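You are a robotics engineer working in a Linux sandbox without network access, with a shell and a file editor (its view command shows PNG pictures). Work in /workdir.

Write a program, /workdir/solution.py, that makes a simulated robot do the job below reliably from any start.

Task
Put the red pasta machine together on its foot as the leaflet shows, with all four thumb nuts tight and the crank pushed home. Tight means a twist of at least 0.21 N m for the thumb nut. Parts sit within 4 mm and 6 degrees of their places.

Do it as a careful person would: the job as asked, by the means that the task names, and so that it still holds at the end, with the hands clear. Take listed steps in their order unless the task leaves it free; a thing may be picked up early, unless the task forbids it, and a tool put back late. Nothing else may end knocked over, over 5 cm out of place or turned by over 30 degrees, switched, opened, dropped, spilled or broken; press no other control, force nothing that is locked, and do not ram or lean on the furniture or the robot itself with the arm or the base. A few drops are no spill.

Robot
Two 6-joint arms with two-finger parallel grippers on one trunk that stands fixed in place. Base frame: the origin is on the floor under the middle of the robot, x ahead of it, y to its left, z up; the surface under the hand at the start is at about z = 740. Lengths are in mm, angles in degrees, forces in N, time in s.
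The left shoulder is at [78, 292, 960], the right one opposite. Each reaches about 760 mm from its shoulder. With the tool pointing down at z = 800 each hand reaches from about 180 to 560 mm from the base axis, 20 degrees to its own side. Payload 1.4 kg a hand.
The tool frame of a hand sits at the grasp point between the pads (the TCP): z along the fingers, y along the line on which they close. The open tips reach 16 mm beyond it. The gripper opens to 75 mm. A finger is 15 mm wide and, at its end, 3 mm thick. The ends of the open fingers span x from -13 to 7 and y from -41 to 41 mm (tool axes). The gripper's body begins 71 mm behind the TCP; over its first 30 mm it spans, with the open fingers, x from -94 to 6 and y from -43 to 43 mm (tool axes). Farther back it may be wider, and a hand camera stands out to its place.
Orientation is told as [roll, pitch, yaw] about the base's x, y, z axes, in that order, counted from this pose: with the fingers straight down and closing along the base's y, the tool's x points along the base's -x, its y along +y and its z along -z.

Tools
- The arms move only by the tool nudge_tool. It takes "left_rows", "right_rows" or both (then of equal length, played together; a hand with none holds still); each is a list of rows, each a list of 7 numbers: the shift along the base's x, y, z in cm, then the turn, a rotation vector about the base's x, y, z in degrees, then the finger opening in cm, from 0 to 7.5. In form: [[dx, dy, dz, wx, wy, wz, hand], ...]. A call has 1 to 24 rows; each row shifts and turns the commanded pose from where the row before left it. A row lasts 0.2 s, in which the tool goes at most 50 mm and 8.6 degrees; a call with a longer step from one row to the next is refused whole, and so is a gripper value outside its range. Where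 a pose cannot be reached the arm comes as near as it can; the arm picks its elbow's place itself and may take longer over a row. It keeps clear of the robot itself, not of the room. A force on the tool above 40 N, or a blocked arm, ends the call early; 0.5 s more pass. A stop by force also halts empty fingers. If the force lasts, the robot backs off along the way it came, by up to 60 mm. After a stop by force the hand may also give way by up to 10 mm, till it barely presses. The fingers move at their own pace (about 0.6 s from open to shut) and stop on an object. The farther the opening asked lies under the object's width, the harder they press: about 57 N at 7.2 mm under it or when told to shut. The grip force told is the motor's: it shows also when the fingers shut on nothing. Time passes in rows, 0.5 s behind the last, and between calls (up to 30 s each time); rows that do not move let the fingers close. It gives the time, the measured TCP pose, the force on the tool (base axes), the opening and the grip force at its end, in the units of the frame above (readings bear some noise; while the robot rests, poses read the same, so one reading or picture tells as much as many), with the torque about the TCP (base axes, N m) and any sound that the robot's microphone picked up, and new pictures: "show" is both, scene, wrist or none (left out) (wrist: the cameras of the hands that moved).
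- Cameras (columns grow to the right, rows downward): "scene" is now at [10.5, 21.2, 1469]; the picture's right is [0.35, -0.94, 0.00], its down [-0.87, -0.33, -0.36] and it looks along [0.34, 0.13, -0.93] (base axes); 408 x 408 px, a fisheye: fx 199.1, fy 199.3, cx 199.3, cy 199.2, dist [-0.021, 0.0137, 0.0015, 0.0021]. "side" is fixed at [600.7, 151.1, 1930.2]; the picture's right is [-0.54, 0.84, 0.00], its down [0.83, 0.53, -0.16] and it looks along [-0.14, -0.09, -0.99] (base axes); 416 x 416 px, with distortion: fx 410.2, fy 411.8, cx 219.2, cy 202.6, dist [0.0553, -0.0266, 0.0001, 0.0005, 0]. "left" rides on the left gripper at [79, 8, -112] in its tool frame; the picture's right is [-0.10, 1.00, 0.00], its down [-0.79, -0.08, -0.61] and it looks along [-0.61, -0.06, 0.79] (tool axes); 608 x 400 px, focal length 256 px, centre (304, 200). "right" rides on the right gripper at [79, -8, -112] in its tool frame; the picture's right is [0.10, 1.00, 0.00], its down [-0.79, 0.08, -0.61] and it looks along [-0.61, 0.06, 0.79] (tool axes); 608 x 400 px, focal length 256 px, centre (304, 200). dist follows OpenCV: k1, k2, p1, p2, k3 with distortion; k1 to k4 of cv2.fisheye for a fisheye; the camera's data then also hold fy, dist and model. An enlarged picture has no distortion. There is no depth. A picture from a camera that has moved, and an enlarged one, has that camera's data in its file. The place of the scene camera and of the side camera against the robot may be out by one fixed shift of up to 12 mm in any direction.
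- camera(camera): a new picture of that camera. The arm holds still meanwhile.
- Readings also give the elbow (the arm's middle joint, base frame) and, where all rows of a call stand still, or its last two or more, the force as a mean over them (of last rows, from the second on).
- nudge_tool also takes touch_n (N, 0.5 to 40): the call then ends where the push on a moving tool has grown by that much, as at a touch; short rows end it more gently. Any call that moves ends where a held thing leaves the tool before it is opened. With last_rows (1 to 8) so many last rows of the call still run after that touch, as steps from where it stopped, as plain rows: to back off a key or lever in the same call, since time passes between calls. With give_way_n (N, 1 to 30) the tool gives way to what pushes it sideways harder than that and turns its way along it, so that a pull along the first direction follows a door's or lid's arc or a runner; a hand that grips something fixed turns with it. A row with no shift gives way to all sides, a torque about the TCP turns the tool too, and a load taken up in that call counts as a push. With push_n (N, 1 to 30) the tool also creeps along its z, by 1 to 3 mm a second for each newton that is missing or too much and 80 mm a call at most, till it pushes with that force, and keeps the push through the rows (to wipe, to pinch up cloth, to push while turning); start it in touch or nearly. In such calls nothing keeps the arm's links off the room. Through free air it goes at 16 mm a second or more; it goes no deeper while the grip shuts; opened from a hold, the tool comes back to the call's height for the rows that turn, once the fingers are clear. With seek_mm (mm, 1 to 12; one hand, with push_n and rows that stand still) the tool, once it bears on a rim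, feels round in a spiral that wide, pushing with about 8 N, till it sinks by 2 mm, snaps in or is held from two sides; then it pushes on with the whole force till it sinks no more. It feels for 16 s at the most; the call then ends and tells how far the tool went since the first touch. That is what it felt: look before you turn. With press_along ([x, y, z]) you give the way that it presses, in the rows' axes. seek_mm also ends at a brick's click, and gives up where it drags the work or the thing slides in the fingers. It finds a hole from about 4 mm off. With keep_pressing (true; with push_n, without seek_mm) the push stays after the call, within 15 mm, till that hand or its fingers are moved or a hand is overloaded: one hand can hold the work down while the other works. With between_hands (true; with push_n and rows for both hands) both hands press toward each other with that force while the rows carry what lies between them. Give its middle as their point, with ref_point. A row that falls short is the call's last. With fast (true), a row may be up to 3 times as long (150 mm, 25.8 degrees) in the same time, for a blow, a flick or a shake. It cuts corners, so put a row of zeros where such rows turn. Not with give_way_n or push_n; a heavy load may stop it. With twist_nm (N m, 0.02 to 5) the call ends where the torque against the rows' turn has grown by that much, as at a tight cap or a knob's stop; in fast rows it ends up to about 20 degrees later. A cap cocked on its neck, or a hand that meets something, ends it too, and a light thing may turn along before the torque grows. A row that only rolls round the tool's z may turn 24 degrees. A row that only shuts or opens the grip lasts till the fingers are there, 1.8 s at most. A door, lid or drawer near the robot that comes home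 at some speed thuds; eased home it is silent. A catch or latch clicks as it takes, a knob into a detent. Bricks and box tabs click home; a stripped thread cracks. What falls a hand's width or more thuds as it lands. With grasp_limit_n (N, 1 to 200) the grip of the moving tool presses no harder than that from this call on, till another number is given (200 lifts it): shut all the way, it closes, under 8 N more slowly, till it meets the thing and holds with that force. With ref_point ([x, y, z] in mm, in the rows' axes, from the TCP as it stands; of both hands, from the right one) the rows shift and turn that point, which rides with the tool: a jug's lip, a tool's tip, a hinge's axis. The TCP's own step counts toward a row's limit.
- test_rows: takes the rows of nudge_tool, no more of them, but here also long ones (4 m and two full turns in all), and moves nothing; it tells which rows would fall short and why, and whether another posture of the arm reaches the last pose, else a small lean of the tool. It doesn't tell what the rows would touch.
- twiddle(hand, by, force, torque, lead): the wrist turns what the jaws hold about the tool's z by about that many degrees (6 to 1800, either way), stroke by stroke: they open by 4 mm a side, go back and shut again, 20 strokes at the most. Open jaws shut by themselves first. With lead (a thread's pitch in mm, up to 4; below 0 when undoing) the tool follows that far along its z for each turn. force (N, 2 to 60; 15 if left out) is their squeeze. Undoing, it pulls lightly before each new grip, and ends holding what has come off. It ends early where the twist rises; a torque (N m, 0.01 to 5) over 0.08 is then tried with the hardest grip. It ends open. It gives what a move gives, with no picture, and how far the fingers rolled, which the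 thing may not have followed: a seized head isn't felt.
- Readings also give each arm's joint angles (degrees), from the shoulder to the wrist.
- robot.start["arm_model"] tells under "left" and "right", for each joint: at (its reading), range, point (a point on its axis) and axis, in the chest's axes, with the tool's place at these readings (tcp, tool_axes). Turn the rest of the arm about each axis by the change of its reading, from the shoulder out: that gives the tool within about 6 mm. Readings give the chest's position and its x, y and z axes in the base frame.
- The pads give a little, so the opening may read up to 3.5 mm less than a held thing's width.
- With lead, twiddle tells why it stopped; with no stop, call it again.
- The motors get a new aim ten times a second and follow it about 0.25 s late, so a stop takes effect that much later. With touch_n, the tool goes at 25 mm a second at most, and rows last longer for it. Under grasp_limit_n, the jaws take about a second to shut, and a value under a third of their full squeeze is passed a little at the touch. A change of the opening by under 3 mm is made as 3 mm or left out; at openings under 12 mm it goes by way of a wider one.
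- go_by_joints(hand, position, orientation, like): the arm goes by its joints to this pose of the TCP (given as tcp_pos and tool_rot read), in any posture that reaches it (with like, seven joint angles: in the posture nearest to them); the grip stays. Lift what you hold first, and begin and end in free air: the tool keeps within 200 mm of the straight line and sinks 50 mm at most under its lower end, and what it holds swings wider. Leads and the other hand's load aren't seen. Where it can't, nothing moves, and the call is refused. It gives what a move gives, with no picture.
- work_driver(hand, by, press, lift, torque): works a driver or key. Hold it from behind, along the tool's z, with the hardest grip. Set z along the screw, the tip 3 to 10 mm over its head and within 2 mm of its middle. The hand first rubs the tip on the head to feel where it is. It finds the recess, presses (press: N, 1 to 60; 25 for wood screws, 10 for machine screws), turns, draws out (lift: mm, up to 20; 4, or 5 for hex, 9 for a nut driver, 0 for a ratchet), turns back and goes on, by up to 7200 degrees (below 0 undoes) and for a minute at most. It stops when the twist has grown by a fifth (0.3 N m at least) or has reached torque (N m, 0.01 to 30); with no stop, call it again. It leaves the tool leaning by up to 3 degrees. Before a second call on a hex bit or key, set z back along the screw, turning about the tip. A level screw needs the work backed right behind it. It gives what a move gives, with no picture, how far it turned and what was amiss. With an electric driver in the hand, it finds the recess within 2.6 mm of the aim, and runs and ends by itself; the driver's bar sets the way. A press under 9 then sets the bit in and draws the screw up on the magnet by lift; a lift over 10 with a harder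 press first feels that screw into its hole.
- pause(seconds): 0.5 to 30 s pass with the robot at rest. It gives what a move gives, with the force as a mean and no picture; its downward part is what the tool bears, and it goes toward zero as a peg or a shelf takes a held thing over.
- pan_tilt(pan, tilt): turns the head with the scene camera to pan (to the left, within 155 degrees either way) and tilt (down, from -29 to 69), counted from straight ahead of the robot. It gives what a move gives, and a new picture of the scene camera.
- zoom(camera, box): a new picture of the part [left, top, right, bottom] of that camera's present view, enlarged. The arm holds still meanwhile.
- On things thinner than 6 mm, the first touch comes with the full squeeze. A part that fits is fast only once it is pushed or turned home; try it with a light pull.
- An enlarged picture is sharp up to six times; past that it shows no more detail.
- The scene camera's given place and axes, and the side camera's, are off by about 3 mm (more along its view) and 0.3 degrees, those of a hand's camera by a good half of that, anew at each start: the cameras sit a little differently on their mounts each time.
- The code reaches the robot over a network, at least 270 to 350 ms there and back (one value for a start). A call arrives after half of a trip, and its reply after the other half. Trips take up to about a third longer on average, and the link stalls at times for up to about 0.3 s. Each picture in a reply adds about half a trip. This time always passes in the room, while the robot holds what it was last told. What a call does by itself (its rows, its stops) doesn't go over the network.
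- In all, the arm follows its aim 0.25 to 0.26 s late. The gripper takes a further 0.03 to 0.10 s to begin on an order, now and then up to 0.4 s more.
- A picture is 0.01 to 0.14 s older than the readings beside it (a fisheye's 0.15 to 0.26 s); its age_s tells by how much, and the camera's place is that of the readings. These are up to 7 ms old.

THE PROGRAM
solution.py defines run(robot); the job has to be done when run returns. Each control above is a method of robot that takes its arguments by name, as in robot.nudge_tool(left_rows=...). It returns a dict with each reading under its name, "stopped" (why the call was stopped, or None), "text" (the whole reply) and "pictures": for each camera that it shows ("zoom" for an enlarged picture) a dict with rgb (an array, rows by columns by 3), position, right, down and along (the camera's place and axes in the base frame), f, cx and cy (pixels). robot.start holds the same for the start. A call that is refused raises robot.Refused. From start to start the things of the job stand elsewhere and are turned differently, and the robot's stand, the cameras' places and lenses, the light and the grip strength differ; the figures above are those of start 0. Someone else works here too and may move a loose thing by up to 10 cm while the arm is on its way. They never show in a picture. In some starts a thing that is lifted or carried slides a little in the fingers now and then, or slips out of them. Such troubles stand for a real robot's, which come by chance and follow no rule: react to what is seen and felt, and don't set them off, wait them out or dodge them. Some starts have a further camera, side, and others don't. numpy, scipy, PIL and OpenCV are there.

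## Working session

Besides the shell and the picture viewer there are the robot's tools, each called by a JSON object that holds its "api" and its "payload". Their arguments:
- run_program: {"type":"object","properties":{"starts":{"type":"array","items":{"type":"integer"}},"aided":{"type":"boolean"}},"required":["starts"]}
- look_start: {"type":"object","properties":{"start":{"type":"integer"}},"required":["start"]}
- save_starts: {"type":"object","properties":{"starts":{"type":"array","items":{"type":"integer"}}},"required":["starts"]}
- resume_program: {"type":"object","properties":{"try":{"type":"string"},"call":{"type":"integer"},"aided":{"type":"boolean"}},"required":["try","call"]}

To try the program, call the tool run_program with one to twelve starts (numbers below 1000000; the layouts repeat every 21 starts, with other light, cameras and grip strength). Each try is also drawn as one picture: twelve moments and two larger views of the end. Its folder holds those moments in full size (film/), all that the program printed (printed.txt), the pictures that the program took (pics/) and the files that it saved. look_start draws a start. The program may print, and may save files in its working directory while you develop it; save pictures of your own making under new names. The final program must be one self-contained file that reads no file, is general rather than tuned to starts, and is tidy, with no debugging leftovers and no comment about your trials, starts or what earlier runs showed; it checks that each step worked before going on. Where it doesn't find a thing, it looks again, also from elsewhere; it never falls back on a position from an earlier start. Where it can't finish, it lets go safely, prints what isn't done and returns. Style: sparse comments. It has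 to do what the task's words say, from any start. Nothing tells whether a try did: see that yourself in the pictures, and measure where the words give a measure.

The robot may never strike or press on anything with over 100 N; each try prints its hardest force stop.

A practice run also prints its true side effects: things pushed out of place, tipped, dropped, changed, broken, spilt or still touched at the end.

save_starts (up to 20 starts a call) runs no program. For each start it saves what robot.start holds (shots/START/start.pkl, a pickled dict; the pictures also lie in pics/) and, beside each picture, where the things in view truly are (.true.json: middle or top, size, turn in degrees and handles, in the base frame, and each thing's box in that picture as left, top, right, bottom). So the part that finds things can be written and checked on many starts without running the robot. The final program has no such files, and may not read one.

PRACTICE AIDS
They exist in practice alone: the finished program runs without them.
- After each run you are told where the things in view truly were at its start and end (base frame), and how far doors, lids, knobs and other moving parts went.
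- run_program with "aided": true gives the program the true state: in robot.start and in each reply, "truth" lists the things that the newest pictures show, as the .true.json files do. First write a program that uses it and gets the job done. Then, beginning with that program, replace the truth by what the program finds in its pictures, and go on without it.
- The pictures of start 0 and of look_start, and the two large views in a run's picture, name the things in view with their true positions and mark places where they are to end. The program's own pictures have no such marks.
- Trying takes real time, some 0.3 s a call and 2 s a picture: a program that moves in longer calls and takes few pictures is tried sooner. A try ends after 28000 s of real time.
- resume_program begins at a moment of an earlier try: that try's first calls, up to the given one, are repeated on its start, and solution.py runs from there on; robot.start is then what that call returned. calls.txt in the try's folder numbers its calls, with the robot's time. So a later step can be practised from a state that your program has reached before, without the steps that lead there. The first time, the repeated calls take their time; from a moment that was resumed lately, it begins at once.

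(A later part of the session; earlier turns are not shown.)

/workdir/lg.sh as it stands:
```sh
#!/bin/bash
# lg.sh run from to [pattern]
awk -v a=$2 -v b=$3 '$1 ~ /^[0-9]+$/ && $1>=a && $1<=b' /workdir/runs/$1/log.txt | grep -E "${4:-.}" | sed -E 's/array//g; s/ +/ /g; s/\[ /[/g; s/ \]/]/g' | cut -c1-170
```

```bash
cd /workdir; ./lg.sh 034_start82 1 145 | cut -c1-220 | head -150
```

```text
 11 11 frames [(3413, 170, 71), (4347, 166, -109), (4788, 224, 71), (4347, 166, -109)]
 11 11 frames [(2801, 208, -171), (2214, 147, 9), (2751, 202, -171), (2443, 147, 9)]
 11 11 cpu 4.5
 12 22 reset moved [-0.1 0.05 0.02 -0.06 0.03 0.01]
 13 26 travel left 13 rows; miss [0.06 0.45 -0.31 -0.07 -1.24 0.22] [-1.53 -4.16 -1.8] bias [0.11 -0.1 -0.07 -0.23 0.13 0.05]
 14 26 fingers [0.91 0.51 -1.16 0.24 -0.3 0.07] q 0.71 n 1147
 15 26 anchor [-1. 19.2 -15.52 3.22 1.47 1.09] q 0.81 n 2101
 15 26 cpu 2.7
 16 34 travel left 13 rows; miss [0.02 0.47 -0.45 0.14 -0.27 0.13] [0.17 -1.59 -1.65] bias [0.1 -0.21 0.04 -0.26 0.2 0.01]
 17 34 anchor [-0.6 -0.83 1.75 0.04 0.34 0.14] q 0.82 n 2592
 18 40 travel left 20 rows; miss [0.13 -0.09 0.62 -0.46 0.32 0.16] [-0.4 -0.1 -2.34] bias [0.07 -0.19 -0.11 -0.15 0.12 -0.03]
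 19 40 anchor [-0.44 -2.84 0.96 -0.6 0.27 0.16] q 0.78 n 2237
 20 45 travel left 15 rows; miss [0. 0.19 -0.36 0.16 0.31 -0.19] [0.42 1.09 1.07] bias [0.07 -0.24 -0.02 -0.19 0.04 0.02]
 21 46 reset moved [0.07 0.18 -0.16 0.03 -0.07 0.21]
 22 50 travel right 13 rows; miss [0.04 -0.03 0.12 -0.3 -0.16 0.07] [0.55 0.95 -0.39] bias [0.01 -0.02 -0.15 -0.14 -0.21 0.23]
 23 50 fingers [-1.57 -0.42 -1.85 0.43 -0.47 0.12] q 0.36 n 1135
 24 50 anchor [-7.22 9.3 0.22 0.82 -2.41 4.41] q 0.82 n 2132
 24 50 cpu 2.7
 25 58 travel right 14 rows; miss [-0.24 0.71 -0.15 -0.03 -0.12 0.19] [0.99 -0.91 -3.57] bias [0.07 -0.2 -0.11 -0.14 -0.18 0.18]
 26 58 anchor [9.88 1.7 5.11 -0.49 -0.11 -0.2] q 0.79 n 2642
 27 65 travel right 20 rows; miss [0.24 -0.11 -0.17 -0.33 0.05 0.13] [1.42 1.92 2.16] bias [0.01 -0.17 -0.07 -0.14 -0.19 0.15]
 28 65 anchor [-4.2 0.25 0.69 -0.17 0.4 0.19] q 0.79 n 2156
 28 65 CHECKPOINT 19
 28 65 == dial frame left from [376.25 162.07 770.89] to [410.2 172. 740.] cost 8.5 final 0 rough 0 gap 9 lean 0 0 slant [0. 0. 0.] pinch [0. 0. 54.] [-0. -1. -0.]
 29 70 travel right 9 rows; miss [-0.04 -0.18 0.04 -0.03 -0.56 0.07] [-0.01 1.6 0.36] bias [0.02 -0.12 -0.08 -0.13 -0.05 0.13]
 30 73 travel left 11 rows; miss [0.06 -0.48 0.72 -0.42 -0.17 0.07] [-1.78 -0.32 0.06] bias [0.06 -0.12 -0.2 -0.08 0.08 0.]
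 31 73 spot [(([-1.09, 0.78, -0.67, 1.17, 0.58, -0.2]), 'agree 0.85 q 0.83 shown 1.00')]
 31 73 frames [(2660, 221, -171), (2132, 180, 9), (2626, 221, -171), (2509, 181, 9)]
 33 76 spot [(([0.23, -0.75, 0.15, -0.06, -0.01, -0.09]), 'agree 0.86 q 0.84 shown 0.99')]
 33 76 at 14 miss in tool [1.17 1.5 1.75 0.2 0.23 -0.21]
 35 80 pulse [0. 0. 0. -0.47 0.17 0.] got [-0.06 0. -0.04 0.01 0.03 -0.03]
 35 80 at 0 miss in tool [1.55 0.84 -0.42 -0.05 0.5 -0.04]
 36 82 width 21.8 of 22
 38 84 load [0.78 0.36 -0.47 0.93 0.16 0.05] q 0.85 n 1543
 40 93 travel left 32 rows; miss [-0.05 0.36 -0.24 0.23 0.28 0.01] [0.23 1.18 -1.09] bias [0.12 -0.19 -0.25 -0.2 0.1 0.]
 41 93 load [0.33 -0.02 0.48 -0.22 -0.42 0.06] q 0.82 n 1560
 42 97 set down at [-1.79 2.37 -0.01 0.46 0.21 0.13]
 45 101 spot [(([-1.83, 1.63, -0.09, 0.43, 0.01, -0.03]), 'agree 0.69 q 0.87 shown 1.00')]
 45 101 frames [(2342, 254, 60), (1770, 200, -120), (2283, 252, 60), (2174, 206, -120)]
 45 101 CHECKPOINT 19
 45 101 == dial frame right from [401.46 178.22 771.] to [518.72 -12.65 788.] cost 5.3 final 1 rough 0 gap 9 lean 27 27 slant [0. 0. 0.] pinch [-16. 0. 54.] [0. 1. 0.]
 46 102 reset moved [0.02 0.01 -0.02 -0.01 -0.01 0.]
 47 108 travel left 20 rows; miss [0.33 0.27 -0.23 0.18 0.39 0.02] [0.26 -0.01 0.14] bias [0.03 -0.24 -0.16 -0.17 0. -0.]
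 49 115 travel right 23 rows; miss [0.32 -0.29 0.51 -0.69 0.03 0.12] [-1.96 2.63 0.72] bias [-0.06 -0.05 -0.21 0.04 -0.06 0.1]
 50 115 spot [(([6.3 , 3.6 , 6.64, 0.5 , 0.05, -0.25]), 'agree 0.92 q 0.86 shown 0.94')]
 50 115 frames [(3006, 175, 60), (2365, 137, -120), (2897, 166, 60), (2747, 144, -120)]
 52 118 spot [(([-1.3 , 0.54, 0.74, 0.02, -0.01, 0.16]), 'agree 0.93 q 0.87 shown 0.93')]
 53 120 pulse [0.22 -0.5 0. -0.3 0. 0.13] got [0.28 -0. -0.12 -0.01 0.09 0.61]
 54 122 pulse [0. -0.44 0. -0.19 0. -0.54] got [0.03 -0.53 -0.03 -0.53 0.01 -0.31]
 54 122 at 14 miss in tool [-2.29 0.5 -0.48 0.05 -0.36 0.07]
 56 126 pulse [0. 0. 0. -0.59 0.18 0.] got [0.02 -0.07 0.01 -0.56 0.1 0.04]
 56 126 at 0 miss in tool [0.04 0.49 0.74 0.12 -0.29 0.1]
 57 127 width 21.9 of 22
 59 130 load [1.84 -0.82 0.81 0.32 0.71 0.07] q 0.86 n 1305
 59 130 goal [0. 0. 0. 0. 0. 0.] lean 27
 60 136 travel right 18 rows; miss [-0.06 -0.14 -0.82 0.22 -0.21 0.42] [1.31 1.33 5.3] bias [-0.02 -0.06 -0.33 0.16 0.01 0.04]
 61 136 anchor [0.82 -1.17 -0.08 0.02 0.43 -0.38] q 0.81 n 1227
 61 136 load [0.29 -0.04 0.08 0.05 -0.19 -0.1] q 0.86 n 716
 63 138 anchor [1.91 -0.96 2.05 -0.06 2.79 -0.45] q 0.82 n 1605
 63 138 load [0.17 0.12 0.15 0.11 -0.04 0.19] q 0.86 n 1076
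 63 138 aim [-4.93 0.71 4.75 0.19 -2.71 0.54] miss 4.5
 64 141 pulse [-0.96 0. 0. -0.79 -1.38 0.] got [-1.03 -0.09 -0.12 -0.28 -1.1 0.01]
 64 141 aim [-0.4 -2.54 5.87 1.29 -2.48 -0.12] miss 2.7
 65 142 pulse [0. 0. 0. -0.41 -0.45 0.] got [0.01 0.04 -0.7 0.05 -0.66 0.01]
 65 142 aim [0.24 1.28 9.05 2.17 -2.61 0.11] miss 1.4
 66 144 pulse [0. 0. 0. 0. 0.16 -0.31] got [-0.04 -0.03 0.03 -0.01 -0.01 -0.07]
 67 144 anchor [1.39 1.55 2.23 -0.22 1.99 -0.08] q 0.82 n 1554
 67 144 load [0.13 0.04 0.13 0.1 -0.03 -0.02] q 0.86 n 1068
 67 144 aim [-0.74 -0.73 9.33 2.34 -2.73 0.13] miss 1.9
 68 147 pulse [0. 0. 0. -0.3 0. 0.] got [0.04 0.03 -0.33 -0.49 0.01 0.05]
 68 147 aim [2.11 1.93 11.63 2.84 -3.36 0.12] miss 2.4
 69 148 pulse [0. 0. 0. 0.43 0. -0.33] got [0.03 -0.01 -0.19 0.97 0.01 -0.53]
 69 148 aim [-1.49 -0.84 11.31 2.15 -2.72 0.6] miss 2.4
 70 150 pulse [0. 0.72 0. -0.43 0.13 0.32] got [-0.01 0.15 0.18 -1.4 0.11 0.03]
 71 150 anchor [-0.39 1.21 1.5 -0.19 1.78 -0.08] q 0.82 n 1546
 71 150 load [-0.01 0.04 0.12 -0.01 -0.25 -0.03] q 0.86 n 1065
 71 150 aim [4.36 1.85 11.08 2.58 -4.07 0.48] miss 4.0
 72 153 pulse [0. 0. 0. 0.9 -0.22 0.32] got [-0.06 -0.03 0.07 0. -0.08 0.48]
 72 153 aim [4.26 1.97 10.89 2.84 -3.98 0.01] miss 4.0
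 73 154 pulse [0. 0. 0. 0.85 -0.27 -0.2] got [0.06 0.01 0.43 0.81 -0.35 -0.31]
 73 154 aim [-1.58 -0.14 6.91 2.24 -2.76 0.47] miss 2.2
 74 156 pulse [0. 0. 0. -0.33 0.21 0.] got [0.06 0.04 -0.08 0.01 0.4 0.02]
 75 159 sink 0 at [-1.42 -1.61 102.25 2.13 -2.9 0.23] stop 99.5 [4.3 2.9 3.4]
 75 159 TROUBLE out of reach
 77 168 travel right 26 rows; miss [-0.1 -0.09 0.07 -0.18 -0.37 -0.16] [-0.16 0.59 -0.01] bias [0.04 -0.05 -0.23 0.17 0.1 0.11]
 78 168 load [0.11 -0.16 -0.06 0.04 0.12 0.06] q 0.84 n 1258
 79 171 set down at [-2.39 0.77 -1.07 0.31 0.68 0.14]
 82 175 spot [(([1.73, -1.89, -1.24, -0.42, -0.84, -0.49]), 'agree 0.92 q 0.86 shown 1.00')]
 82 175 frames [(3156, 176, -60), (2478, 145, 120), (2972, 166, -60), (2825, 144, 120)]
 82 175 CHECKPOINT 19
 82 175 == dial frame right from [329.3 -100.52 770.41] to [518.72 -12.65 788.] cost 6.8 final 1 rough 0 gap 9 lean 28 27 slant [0. 0. 0.] pinch [-30. 0. 47.] [0. 1. 0.]
 83 177 reset moved [0.03 0.05 -0.01 0. -0.01 0.02]
 84 179 travel right 3 rows; miss [0.01 0.34 -0.11 0.21 -0.23 -0.09] [-1.2 -0.27 -1.59] bias [0.04 -0.24 -0.19 0.09 0.16 0.13]
 85 179 spot [(([-0.37, 0.94, 0.04, 0.17, -0.12, -0.05]), 'agree 0.93 q 0.88 shown 1.00')]
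 85 179 frames [(3037, 179, -60), (2333, 143, 120), (2907, 171, -60), (2755, 147, 120)]
 87 182 spot [(([0.22, 0.69, -1.11, 0.31, 0.05, 0.03]), 'agree 0.85 q 0.86 shown 0.99')]
 87 182 at 14 miss in tool [-1.35 -1.03 -0.68 0.3 -0.5 -0.13]
 89 186 pulse [0. 0. 0. -0.55 -0.36 -0.35] got [0.1 -0.01 0. -0.8 0. -0.37]
 89 186 at 0 miss in tool [-0.19 1.1 -0.19 -0.7 -0.03 0.05]
 90 188 width 21.9 of 22
 92 190 load [-1.85 -1.41 -0.22 0.03 -0.04 -0.12] q 0.84 n 1254
 92 190 goal [0. 0. 0. 0. 0. 0.] lean 27
 93 196 travel right 21 rows; miss [0.09 0.66 -1.03 0.13 0.33 0.06] [2.08 1.47 -0.37] bias [0.02 -0.32 -0.04 0.04 0.05 0.06]
 94 196 anchor [-3.2 0.49 -3.6 0.42 0.4 -0.86] q 0.78 n 1403
 94 196 load [0.38 -0.05 0.01 0.12 -0.29 -0.07] q 0.87 n 623
 96 199 anchor [0.41 1.3 3.47 0.16 1.67 0.22] q 0.86 n 1554
 96 199 load [-0.1 0.02 0.03 -0.05 0.07 0.13] q 0.87 n 1055
 96 199 aim [-2.41 -1.23 -0.3 -0.1 -1.48 -0.38] miss 2.4
 97 201 pulse [0. -0.53 0. -0.56 0. -0.55] got [-0.02 -0.2 0.16 -0.24 -0. -0.7]
 97 201 aim [-1.67 -1.41 1.03 -0.23 -1.69 0.22] miss 2.1
 98 203 pulse [0. -0.41 0. -0.42 0. 0.27] got [0.1 -0.73 0.03 -0.77 0.02 0.23]
 98 203 aim [1.42 2.35 8.69 0.77 -2.85 0.1] miss 2.0
 99 205 pulse [0. 0. 0. 0.38 0.17 0.] got [-0.02 0.01 -0.08 0.52 -0. -0.04]
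 100 205 anchor [-0.75 0.59 1.11 -0.2 1.6 0.08] q 0.85 n 1557
 100 205 load [0.04 -0.04 0.1 0.07 -0.11 -0.03] q 0.85 n 1018
 100 205 aim [0.09 0.35 9.29 0.58 -2.76 0.06] miss 1.1
 101 209 sink 0 at [-0.58 -0.26 101.61 0.68 -2.78 0.01] stop 99.5 [1.1 0.9 -2.4]
 103 216 sink 1 at [4.9 6. 100.7 0.69 -1.28 0.05] stop 98.1 [5.1 4.6 1.1]
 104 221 sink 2 at [-12.64 10.17 99.97 1.52 1.56 1.39] stop 97.2 [-5.4 -2.2 -4.6]
 105 221 anchor [-1.47 -1.69 -0.71 0. 1.52 -0.07] q 0.86 n 1555
 105 221 load [0.14 0.1 0.23 0.14 -0.43 0.12] q 0.87 n 1059
 105 221 ended at [-10.88 12.6 101.71 1.44 0.88 1.61] aside 0.0
 107 224 anchor [-2.24 1.62 0.74 0.1 1.12 0.08] q 0.85 n 1547
 107 224 load [0.19 0.08 -0.06 -0.04 0.01 -0.03] q 0.87 n 1036
 107 224 aim [2.11 -0.12 3.53 0.1 -0.12 -0.1] miss 1.5
 108 227 pulse [0. 0. 0. 0.25 -0.33 0.] got [0.09 0.01 -0.31 0.49 -0.45 -0.03]
 108 227 aim [-0.55 1.25 4.08 0.31 0.31 0.17] miss 1.2
 109 229 pulse [0. 0. 0. 0. 0.36 0.22] got [0.01 -0.29 -1.79 0.1 0.48 0.48]
 109 229 aim [5.11 3.85 16.74 1.38 -1.47 -0.41] miss 4.1
 110 230 pulse [0. 1.04 0. 0.92 0. -0.27] got [0.03 1.91 -0.49 1.39 0.02 -0.03]
 111 230 anchor [-1.81 0.73 0.08 -0.05 0.94 0.22] q 0.86 n 1525
 111 230 load [0.11 0.05 -0.02 0.02 -0.04 0.01] q 0.87 n 1062
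 111 230 aim [0.87 -1.02 0.56 -0.3 0.56 -0.61] miss 1.2
 112 233 pulse [0. -0.57 0. 0. -0.39 -0.45] got [-0.09 -0.29 -1.45 0.46 -0.4 -0.43]
 112 233 aim [2.65 1.19 10.05 0.6 -0.16 -0.16] miss 1.5
 113 234 pulse [0. 0. 0. 0.33 -0.13 0.] got [-0.03 -0.03 -0.89 0.59 -0.04 0.09]
 113 234 aim [2.61 1.18 14.21 0.87 -0.36 -0.26] miss 1.2
 114 236 pulse [0. 0.88 0. 0.23 -0.14 -0.19] got [0.07 0.22 0.85 0.15 -0.25 -0.4]
 115 236 anchor [-0.49 -0.21 0.13 -0.03 0.69 -0.08] q 0.84 n 1564
 115 236 load [0.05 0.09 -0.01 0.06 0.01 0.] q 0.87 n 1037
 115 236 aim [-1.58 0.35 7.75 0.19 0.67 0.4] miss 2.1
 116 239 pulse [0. 0. 0. -0.41 0.37 0.36] got [-0.07 0.09 1.42 -1.17 0.37 0.19]
 116 239 aim [0.06 -0.76 0.86 -0.2 0.79 0.03] miss 0.8
 117 241 pulse [0. -0.52 0. 0. -0.12 0.32] got [0.01 -0.8 0.64 0.14 -0.51 0.2]
 117 241 aim [-3. -0.13 4.23 0.29 1.1 0.04] miss 3.0
 118 242 pulse [0. 0. 0. -0.63 0.44 0.] got [-0.02 -0.12 0.54 -0.63 0.28 0.01]
 119 245 sink 0 at [-0.38 -0.43 103.6 0.34 0.79 -0.06] stop 99.5 [2. 2.5 -0.9]
 120 251 sink 1 at [-3.99 2.89 103.14 0.67 0.41 0.4] stop 100.1 [-4.1 -2.3 -5.7]
 122 258 sink 2 at [5.11 5.18 102.31 1.02 -0.96 0.04] stop 99.6 [4.2 3.6 1.9]
 123 258 anchor [-1.08 1.39 0.43 0.15 0.97 0.] q 0.86 n 1551
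```

```bash
cd /workdir; cat src/d_arm*; wc -l src/*
```

```text
# ---------------------------------------------------------------- kinematics

SIDES = {'left': 1, 'right': -1}
DOWN = np.diag([-1.0, 1.0, -1.0])
TOOL = pose(DOWN, (-44, 0, -166.3))
JOINT_LOW = np.array([-148.0, -88, 22, -87, 3, -118])
JOINT_HIGH = np.array([173.0, 118, 174, 87, 177, 118])
ROW_UNITS = np.array([10.0, 10, 10, 1, 1, 1])
STIFFNESS = np.radians([80.0, 80, 80, 10, 10, 10])
LINK_WEIGHTS = [(1, (0, 0, 132), 13.7), (2, (122, 0, 55), 9.8), (3, (0, 0, -40), 4.4), (4, (0, 0, 0), 3.9),
                (6, (-30, 0, -110), 6.9)]


def hinge(axis, degrees, at):
    a = np.radians(degrees)
    i, j = (axis + 1) % 3, (axis + 2) % 3
    m = np.tile(pose(EYE, at), np.shape(a) + (1, 1))
    m[..., i, i] = m[..., j, j] = np.cos(a)
    m[..., j, i], m[..., i, j] = np.sin(a), -np.sin(a)
    return m


def chain(side, q):
    """The frames of the six links and of the tool, for one posture or an array of them."""
    q = np.moveaxis(np.asarray(q, float), -1, 0)
    steps = [hinge(2, -side * q[0], (60, 300 * side, 960)), hinge(1, q[1], (20, 0, 0)), hinge(1, q[2] - 90, (0, 0, 264)),
             hinge(1, q[3] - 90, (245, 0, 60)), hinge(0, side * (q[4] - 90), (0, 0, -74)),
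             hinge(2, side * q[5], (0, 0, 0)), TOOL]
    return list(itertools.accumulate(steps, np.matmul))


def solve(side, tool):
    """Joint angles for one tool pose or an array of them; nan out of reach."""
    flange = tool @ inv(TOOL)
    x, y, z = np.moveaxis(flange[..., :3, 3] - (60, 300 * side, 960), -1, 0)
    heading = np.degrees(np.arctan2(y, x))
    m = hinge(2, -heading, (0, 0, 0)) @ flange
    pitch = np.arctan2(m[..., 0, 2], m[..., 2, 2])
    roll, yaw = np.arcsin(np.clip(-m[..., 1, 2], -1, 1)), np.arctan2(m[..., 1, 0], m[..., 1, 1])
    out, up = np.hypot(x, y) - 20 + 74 * np.sin(pitch), z + 74 * np.cos(pitch)
    upper, fore = 264, np.hypot(245, 60)
    with np.errstate(invalid='ignore'):
        bend = np.arccos((out ** 2 + up ** 2 - upper ** 2 - fore ** 2) / (2 * upper * fore))
    shoulder = np.arctan2(out, up) - np.arctan2(fore * np.sin(bend), upper + fore * np.cos(bend))
    elbow = bend + np.arctan2(60, 245)
    return np.stack([-side * heading, *np.degrees([shoulder, elbow, pitch + np.pi - shoulder - elbow]),
                     90 + side * np.degrees(roll), side * np.degrees(yaw)], -1)


def jacobian(side, q, point):
    """The twist of a point that rides with the tool, per degree of each joint."""
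    links = chain(side, q)
    axes = np.array([m[:3, k] * s for m, k, s in zip(links, (2, 1, 1, 1, 0, 2), (-side, 1, 1, 1, side, side))])
    return np.c_[np.radians(np.cross(axes, point - np.array([m[:3, 3] for m in links[:6]]))), axes].T


def refined(side, q, sigma, tool):
    """Joint angles from a guess that is good to sigma, and a reading of the tool's pose."""
    scale = 1 / np.repeat((0.08, 0.04), 3)
    slope, miss = jacobian(side, q, tool[:3, 3]) * scale[:, None], offset(tool, chain(side, q)[6]) * scale
    return q + np.linalg.solve(slope.T @ slope + np.eye(6) / sigma ** 2, slope.T @ miss)


def torques(side, q, point, wrench):
    return np.degrees(jacobian(side, q, point)[:3].T @ wrench[:3]) / 1000 + jacobian(side, q, point)[3:].T @ wrench[3:]


def slack(q):
    """How many degrees the nearest joint has left; negative out of reach."""
    return np.nan_to_num(np.minimum(q - JOINT_LOW, JOINT_HIGH - q).min(-1), nan=-99)


def paced(path):
    """Waypoints along a path of postures, as far apart as the joints go briskly in a row, and closer at its ends."""
    gone = np.cumsum(np.abs(np.diff(path, axis=0, prepend=path[:1]) / (8, 9, 14, 16, 20, 22)).max(1))
    count = int(gone[-1]) + 1
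    return np.array([np.interp(np.r_[np.arange(count) + 0.5, count] / count * gone[-1], gone, joint) for joint in path.T]).T


def picture_place(picture):
    u, _, v = np.linalg.svd(np.array([picture['right'], picture['down'], picture['along']], float).T)
    return pose(u @ v, picture['position'])


# ---------------------------------------------------------------- an arm

class Trouble(Exception):
    """A step did not work out."""


class Slipped(Trouble):
    """A part has left the hand."""


class Arm:
    """Moves one arm against its friction and keeps track of how far its readings are from the truth."""

    # The error holds: joint offsets, shift of the base, twist of the camera, passing joint errors (play and flex).
    ERROR_SIGMAS = np.r_[1.5, 2.5, 2.5, 2.5, 1.5, 1.5, 8, 8, 5, 2, 2, 2, 0.25, 0.25, 0.25, [0.15] * 6]
    LEAST_STEP = np.array([0.06, 0.15, 0.35, 0.1, 0.06, 0.08])
    STEP_NOISE = np.array([0.08, 0.2, 0.45, 0.14, 0.08, 0.1])

    def __init__(self, robot, name):
        self.robot, self.name, self.side = robot, name, SIDES[name]
        self.error, self.error_cov = np.zeros(21), np.diag(self.ERROR_SIGMAS ** 2)
        self.command = self.read_tool(robot.start)
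        self.lens = View(robot.start['pictures'][name], picture_place(robot.start['pictures'][name]))
        self.mount = inv(self.command) @ self.lens.place
        self.q = solve(self.side, self.command)
        self.width = self.opening = min(75.0, robot.start[name + '_gripper_width'])
        self.bias, self.extra_band = np.array([0, -0.2, -0.15, -0.1, 0, 0]), np.zeros(6)
        self.pulse_leads = {way: np.zeros(6) for way in BOTH}
        self.held = self.in_hand = self.last_seen = self.as_taken = None
        self.weight, self.force, self.torque, self.calls = 0.0, np.zeros(3), np.zeros(3), 0
        self.parked, self.adrift = False, True

    def read_tool(self, reply):
        turn = Rotation.from_euler('xyz', reply[self.name + '_tool_rot'], degrees=True).as_matrix()
        return pose(turn @ DOWN, reply[self.name + '_tcp_pos'])

    def links(self, q=None, error=None):
        q, error = self.q if q is None else q, self.error if error is None else error
        shift = pose(EYE, error[6:9])
        return [shift @ m for m in chain(self.side, q + error[:6] + error[15:])]

    def tool(self, q=None):
        return self.links(q)[6]

    def camera(self, q=None, error=None):
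        error = self.error if error is None else error
        return self.links(q, error)[6] @ nudged(self.mount, error[9:15])

    def joints(self, tool):
        return solve(self.side, pose(EYE, -self.error[6:9]) @ tool) - self.error[:6] - self.error[15:]

    def jacobian(self, point, q=None):
        q = self.q if q is None else q
        return jacobian(self.side, q + self.error[:6], point - self.error[6:9])

    def note_joints(self, q):
        moved = np.abs(q - self.q)
        fade = np.r_[np.ones(15), np.exp(-moved.max() / 25) * np.ones(6)]
        noise = np.r_[np.zeros(15), 0.15 ** 2 * (1 - fade[15:] ** 2) + 0.1 ** 2 * np.minimum(moved / 0.5, 1) + 0.02 ** 2]
        self.error = self.error * fade
        self.error_cov = self.error_cov * np.outer(fade, fade) + np.diag(noise)
        self.q = q
        self.carry()

    def carry(self):
        if self.held:
            self.held.place = self.tool() @ self.in_hand

    def sensitivity(self, place_of, point):
        """How each part of the error moves a point that rides with place_of(error)."""
        now = place_of(self.error)
        return lever(point - now[:3, 3]) @ np.array([offset(place_of(self.error + 0.01 * e), now) / 0.01 for e in np.eye(21)]).T

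    def doubt(self, point):
        """The covariance of the camera's place, told at a point."""
        slope = self.sensitivity(lambda error: self.camera(error=error), point)
        return slope @ self.error_cov @ slope.T

    def learn(self, place_of, seen, point, information, floor=(0.3, 0.1)):
        """Takes in that place_of(error) was measured as seen; information holds for a twist about point."""
        information = np.linalg.solve(np.eye(6) + information * np.repeat(floor, 3) ** 2, information)
        prior = self.error
        for _ in range(3):
            slope, motion = self.sensitivity(place_of, point), seen @ inv(place_of(self.error))
            gain = self.error_cov @ slope.T @ np.linalg.solve(information @ slope @ self.error_cov @ slope.T + np.eye(6), information)
            self.error = prior + gain @ (twist_at(motion, point) + slope @ (self.error - prior))
        self.error_cov = self.error_cov - gain @ slope @ self.error_cov
        self.error_cov = (self.error_cov + self.error_cov.T) / 2
        self.carry()

    def band(self, q):
        """How far a joint's aim has to lead before it moves."""
        links = chain(self.side, q)
        load = sum(w * norm((apply(links[k], at) - links[1][:3, 3])[:2]) for k, at, w in LINK_WEIGHTS) / 1000
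        return np.array([0.45, 0.17 * (load + 0.3 * self.weight), 1.0, 1.3, 1.02, 0.97]) + self.extra_band

    def rest_aim(self, q, wrench=None, point=(0, 0, 0)):
        """The aim that holds the arm and its load at q, exerting a wrench (N, N m) at a point of the tool."""
        tool = chain(self.side, q)[6]
        lead = 0 if wrench is None else torques(self.side, q, apply(tool, point), wrench)
        if self.held:
            middle = apply(tool @ self.in_hand, self.held.shape.middle)
            lead = lead + torques(self.side, q, middle, np.r_[self.weight * UP, 0, 0, 0])
        return q + self.bias + lead / STIFFNESS

    def send(self, aims, openings=None, **options):
        """Plays joint aims, one a row, cut into rows that the robot takes."""
        rows, ends, last, pace = [], [], self.command, 3 if options.get('fast') else 1
        for i, aim in enumerate(aims):
            self.opening = float(np.clip(self.opening if openings is None else openings[i], 0, 75))
            goal = chain(self.side, np.clip(aim, JOINT_LOW, JOINT_HIGH))[6]
            step = offset(goal, last)
            for left in range(int(max(norm(step[:3]) / 49, norm(step[3:]) / 8.4) / pace) + 1, 0, -1):
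                row = (offset(goal, last) / left / ROW_UNITS).round(2) * (i == 0 or np.any(aim != aims[i - 1]))
                last = nudged(last, row * ROW_UNITS)
                rows.append([*map(float, row), round(self.opening / 10, 2)])
                ends.append(last)
        self.calls += 1
        self.parked = False
        for i in range(0, len(rows), 24):
            reply = self.robot.nudge_tool(**{self.name + '_rows': rows[i:i + 24]}, **options)
            self.take(reply, ends[i:i + 24][-1])
            if reply['stopped']:
                raise (Slipped if 'left the tool' in reply['stopped'] else Trouble)(reply['stopped'])
            if 'out of reach' in reply['text']:
                self.command = self.read_tool(reply)
                self.reset_command()
                raise Trouble('out of reach')

    def take(self, reply, command):
        tool = self.read_tool(reply)
        self.command, self.adrift = (tool, True) if reply['stopped'] else (command, self.adrift)
        self.width, self.force = reply[self.name + '_gripper_width'], np.array(reply[self.name + '_contact_force'])
        self.torque = np.array(reply[self.name + '_wrist_torque'])
        self.note_joints(refined(self.side, np.delete(reply[self.name + '_joint angles'], 2), 0.04, tool))

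    def reset_command(self):
        """Rows are relative, so their errors add up and a stop leaves the command unknown: an absolute move sets it anew."""
        q = np.clip(self.rest_aim(self.q), JOINT_LOW + 1, JOINT_HIGH - 1)
        tool, self.calls = chain(self.side, q)[6], 0
        angles = Rotation.from_matrix(tool[:3, :3] @ DOWN).as_euler('xyz', degrees=True)
        q0 = self.q  # DEBUG
        try:
            self.take(self.robot.go_by_joints(hand=self.name, position=tool[:3, 3].tolist(), orientation=angles.tolist(),
                                              like=np.insert(q, 2, 0).tolist()), tool)
            self.adrift = False
            log('   reset moved', self.q - q0)  # DEBUG
        except self.robot.Refused:
            pass

    def leads(self, path, least):
        """For each waypoint, the way that each joint is being driven: -1, 0 or 1."""
        reached, way, ways = self.q.copy(), np.zeros(6), []
        for i, q in enumerate(path):
            ahead = path[min(i + 2, len(path) - 1)] - reached
            turning = (np.abs(ahead) > least) & (np.sign(ahead) == np.sign(q - reached))
            way = np.where(turning, np.sign(ahead), way)
            reached = np.where((q - reached) * way > 0, q, reached)
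            ways.append(way)
        return np.array(ways)

    def follow(self, path, opening=None, free=True):
        """Runs through joint waypoints, one a row. In free air it learns from where the joints come to rest."""
        start, ways = self.q, self.leads(path, self.LEAST_STEP)
        aims = [self.rest_aim(q) + way * self.band(q) for q, way in zip(path, ways)]
        aims += aims[-1:] * 2 + [self.rest_aim(path[-1])]
        self.send(aims, None if opening is None else [opening] * len(aims))
        if free:
            short = np.clip(path[-1] - self.q, -1.2, 1.2)
            driven = (ways[-1] != 0) & ((np.abs(self.q - start) > 0.25) | (short * ways[-1] > 0.3))
            self.bias = np.clip(self.bias + 0.25 * short * driven, -1.2, 1.2)
            self.extra_band = np.clip(self.extra_band + 0.1 * short * ways[-1] * driven, -0.5, 1.2)

    def stride(self, legs, lead=0.0, **options):
        """Runs briskly through legs of joint waypoints, each of which begins by setting the fingers."""
        path, openings = [self.q], [self.opening]
        for waypoints, opening in legs:
            path += [path[-1], *waypoints, waypoints[-1]]
            openings += [opening] * (len(waypoints) + 2)
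        aims = [self.rest_aim(q) + way * self.band(q) for q, way in zip(path, self.leads(path, self.LEAST_STEP))]
        aims = aims[:-2] + [aims[-1] + lead] * 2 + [self.rest_aim(path[-1])]
        self.send(aims, openings + openings[-1:], fast=True, **options)

    def pressing(self, path, wrenches, point):
        """The aims for joint waypoints in contact. Small moves are left to the shoulder and to the wrenches."""
        shoulder = np.arange(6) == 1
        ways = self.leads(path, np.where(shoulder, 0.15, 0.8))
        ways *= shoulder | (np.abs(np.diff([self.q, *path], axis=0)) > 0.03)
        return [self.rest_aim(q, w, point) + way * self.band(q) for q, w, way in zip(path, wrenches, ways)]

    def press(self, path, wrenches, point):
        aims = self.pressing(path, wrenches, point)
        self.send(aims + aims[-1:] + [self.rest_aim(path[-1])])

    def pulse(self, step, free=True):
        """Steps some joints a little, while their friction holds the others."""
        start, way = self.q, np.sign(step)
        rest = self.rest_aim(start + step)
        self.send([rest + way * self.band(start) + sum((way == w) * self.pulse_leads[w] for w in BOTH)] * 3 + [rest])
        short = np.clip(start + step - self.q, -1, 1) + 0.15 * way * (np.abs(self.q - start) < 0.05)
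        log('     pulse', step, 'got', self.q - start)  # DEBUG
        for w in BOTH if free else ():
            self.pulse_leads[w] = np.clip(self.pulse_leads[w] + 0.75 * short * (way == w), -1.5, 1.5)

    def sinking(self, depth, point):
        """The step of the shoulder alone that lowers a point of the tool."""
        return (np.arange(6) == 1) * -depth / self.jacobian(apply(self.tool(), point))[2, 1]

    def dip(self, depth, point, push):
        """Makes such a step with the wrist braced by a push."""
        step = self.sinking(depth, point)
        braced = self.rest_aim(self.q + step, np.r_[-push * UP, 0, 0, 0], point)
        lead = np.sign(step) * self.band(self.q) + (step != 0) * self.pulse_leads[1]
        self.send([braced + lead] * 3 + [self.rest_aim(self.q + step)])

    def correction(self, goal, point, weights, later=()):
        """The joint steps that best take the tool to a goal at a point, and the weighted miss without them.

        The joints named in later make their step afterwards, till the tool is there."""
        miss, slope = weights @ twist_at(goal @ inv(self.tool()), point), weights @ self.jacobian(point)
        noise, options = norm(slope, axis=0) * self.STEP_NOISE, []
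        noise[list(later)] = 0
        for used in itertools.product(*[(True,) if j in later else (False, True) for j in range(6)]):
            used = np.array(used)
            part = slope * used
            step = np.linalg.solve(part.T @ part + np.diag(0.05 * noise ** 2 + 1e-6), part.T @ miss)
            options.append((np.hypot(norm(miss - part @ step), norm(noise[used] * np.hypot(1, step[used] / 2))), step * used))
        return min(options, key=lambda o: o[0])[1], options[0][0]

    def trim(self, goal, point, weights, pulses=3):
        for _ in range(pulses):
            step, miss = self.correction(goal, point, weights)
            if miss < 1 or not step.any():
                break
            self.pulse(step)

    def sweep(self, a, b, stride=40.0):
        """Joint waypoints from a to b, at most a stride apart at the tool."""
        tools = chain(self.side, np.linspace(a, b, 9))[6]
        steps = np.array([offset(m, n) for m, n in zip(tools[1:], tools)])
        count = int(8 * max(norm(steps[:, :3], axis=1).max(), 5.5 * norm(steps[:, 3:], axis=1).max()) / stride) + 1
        return list(np.linspace(a, b, count + 1)[1:])

    def line(self, goal, stride=15.0):
        """Joint waypoints along the straight line to a tool pose."""
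        start = self.tool()
        step = offset(goal, start)
        count = int(max(norm(step[:3]), 4 * norm(step[3:])) / stride) + 1
        path = self.joints(np.array([nudged(start, step * (i + 1) / count) for i in range(count)]))
        if slack(path[-1]) < -1:
            raise Trouble('out of reach')
        return list(path if np.isfinite(path).all() else np.linspace(self.q, path[-1], count + 1)[1:])

    def grip(self, opening, force=200):
        self.send([self.rest_aim(self.q)] * 2, [opening] * 2, grasp_limit_n=force)

    def gripper(self, tool=None, width=None):
        tool, width = self.tool() if tool is None else tool, self.width if width is None else width
        return [(FINGERS[s], tool @ pose(EYE, (0, s * width / 2, 0))) for s in BOTH] + [(RAIL, tool)]
   103 src/a_math.py
    92 src/b_shapes.py
   120 src/c_parts.py
   345 src/d_arm.py
   239 src/e_view.py
   259 src/f_bench.py
   638 src/g_plan.py
   309 src/h_eyes.py
   529 src/i_hands.py
   201 src/j_job.py
  2835 total
```

```bash
cd /workdir; ./lg.sh 034_start82 123 145 | cut -c1-220 | head -80; tail -5 runs/034_start82/printed.txt; ls runs/034_start82
```

```text
 123 258 anchor [-1.08 1.39 0.43 0.15 0.97 0.] q 0.86 n 1551
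 123 258 load [0.06 0.07 0.15 0.05 -0.28 0.06] q 0.87 n 1049
 123 258 ended at [5.89 4.19 102.41 0.87 -1.71 0.09] aside -0.0
 125 261 anchor [-2.38 -0.78 -0.96 0.07 1.04 0.03] q 0.83 n 1630
 125 261 load [0.11 -0.01 -0.01 -0.04 -0.06 -0.06] q 0.87 n 1008
 125 261 aim [4.03 3.6 12.55 0.56 -1.2 -0.21] miss 3.5
 126 263 pulse [0. 0. 0. 0.78 0. -0.29] got [-0.02 -0.21 0.4 -0.12 -0.01 -0.05]
 126 263 aim [3.61 3.06 12.44 0.5 -1.13 -0.18] miss 2.9
 127 265 pulse [0. 0. 0. 0.66 0. -0.16] got [-0.06 0.15 0.41 0.45 -0. -0.39]
 127 265 aim [0.79 -0.06 8.08 -0.28 -0.3 0.11] miss 0.7
 128 265 anchor [0.31 -0.44 1.16 0.08 0.41 -0.12] q 0.84 n 1582
 128 265 load [-0.03 0.03 0.02 0.03 0.04 0.] q 0.87 n 1037
 128 265 aim [0.23 0.4 7.55 -0.24 -0.17 0.27] miss 0.6
 129 269 sink 0 at [-1.45 0.52 102.03 -0.07 -0.05 0.31] stop 99.5 [-0.9 -0.4 -2.]
 130 274 sink 1 at [1.47 6.11 101.8 1.41 -0.29 0.44] stop 98.5 [2.9 0.8 -1.2]
 132 281 sink 2 at [1.72 -0.94 101.45 -0.13 -0.38 -0.07] stop 98.3 [0.6 0.4 -0.9]
 133 281 anchor [-1.22 1.45 -0.88 -0.03 0.82 0.07] q 0.86 n 1512
 133 281 load [0.11 0.01 0.12 0.09 -0.22 0.02] q 0.86 n 1081
 133 281 ended at [2.82 -2.41 103.11 -0.01 -1. -0.15] aside -0.0
 135 284 anchor [2.71 3.3 5.97 0.82 -0.37 0.01] q 0.84 n 1592
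 135 284 load [0.05 0.04 0.09 -0.06 -0.26 -0.] q 0.86 n 1044
 135 284 aim [0.85 -1.08 0.25 -0.57 0.39 -0.13] miss 1.2
 136 287 pulse [0. -0.6 0. 0. -0.34 0.] got [-0.06 -1.19 2.79 -0.81 -0.11 -0.03]
 136 287 aim [-2.79 -3.69 -2.42 -0.89 1.09 -0.12] miss 3.6
 137 289 pulse [0. -0.78 0. -0.8 -0.31 0.] got [-0.06 -0.97 0.1 -0.76 -0.07 0.02]
 137 289 aim [1.01 -1.15 7.01 0.17 -0.16 -0.17] miss 1.4
 138 290 pulse [0. 0. 0. 0. -0.33 0.25] got [-0.05 -0.04 0.08 -0.08 -0.42 0.27]
 139 290 anchor [-4.21 -3.96 -6.15 -0.5 1.46 -0.07] q 0.83 n 1536
 139 290 load [0.06 0.01 -0.02 0. 0.01 0.01] q 0.87 n 1061
 139 290 aim [2.63 3.33 14.57 1.21 -1.09 -0.22] miss 2.5
 140 293 pulse [0. 0.9 0. 0.49 0.24 -0.28] got [0.05 0.07 0.77 0.09 0.49 -0.3]
 140 293 aim [0.8 -0.07 9.73 0.16 -0.59 -0.08] miss 0.7
 141 296 sink 0 at [-1.57 0.01 102.62 0.41 -0.55 -0.09] stop 99.5 [-0.5 -0.4 -2.8]
 143 303 sink 1 at [3.53 2.48 100.98 0.42 -0.72 -0.2] stop 99.1 [3.9 3.9 0.8]
 144 309 sink 2 at [-13.42 11.36 99.99 1.98 1.88 1.4] stop 97.5 [-2.8 -0.2 -4.4]
 145 309 anchor [-2.84 -1.49 -1.59 -0.08 1.11 -0.04] q 0.86 n 1616
 145 309 load [0.09 0.07 0.36 0.04 -0.64 0.02] q 0.86 n 1092
 145 309 ended at [-11.17 12.57 102.12 2.14 0.5 1.53] aside 0.0
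 145 309 TROUBLE out of reach
 145 309 TROUBLE out of reach
 145 309 TROUBLE out of reach
 145 309 TROUBLE out of reach
 145 309 TROUBLE out of reach
 145 309 TROUBLE out of reach
 145 309 TROUBLE out of reach
 145 309 TROUBLE out of reach
 145 309 TROUBLE out of reach
 145 309 TROUBLE out of reach
 145 309 TROUBLE out of reach
 145 309 TROUBLE out of reach
 145 309 TROUBLE out of reach
 145 309 TROUBLE out of reach
 145 309 TROUBLE out of reach
 145 309 TROUBLE out of reach
 145 309 TROUBLE out of reach
 145 309 TROUBLE out of reach
 145 309 TROUBLE out of reach
 145 309 TROUBLE out of reach
 145 309 TROUBLE out of reach
 145 309 TROUBLE out of reach
 145 309 TROUBLE out of reach
 145 309 TROUBLE out of reach
 145 309 TROUBLE out of reach
 145 309 TROUBLE out of reach
 145 309 TROUBLE out of reach
 145 309 TROUBLE out of reach
 145 309 Traceback (most recent call last):
 145 309 CHECKPOINT 19
<run_path>.Trouble: out of reach
left 19 calls 145 sim 309 real 577 cpu 19
calls.txt
ck_0028.pk
ck_0045.pk
ck_0082.pk
ck_0145.pk
cks.txt
film
film.png
log.txt
moves.pk
n
pics
printed.txt
solution.py
```

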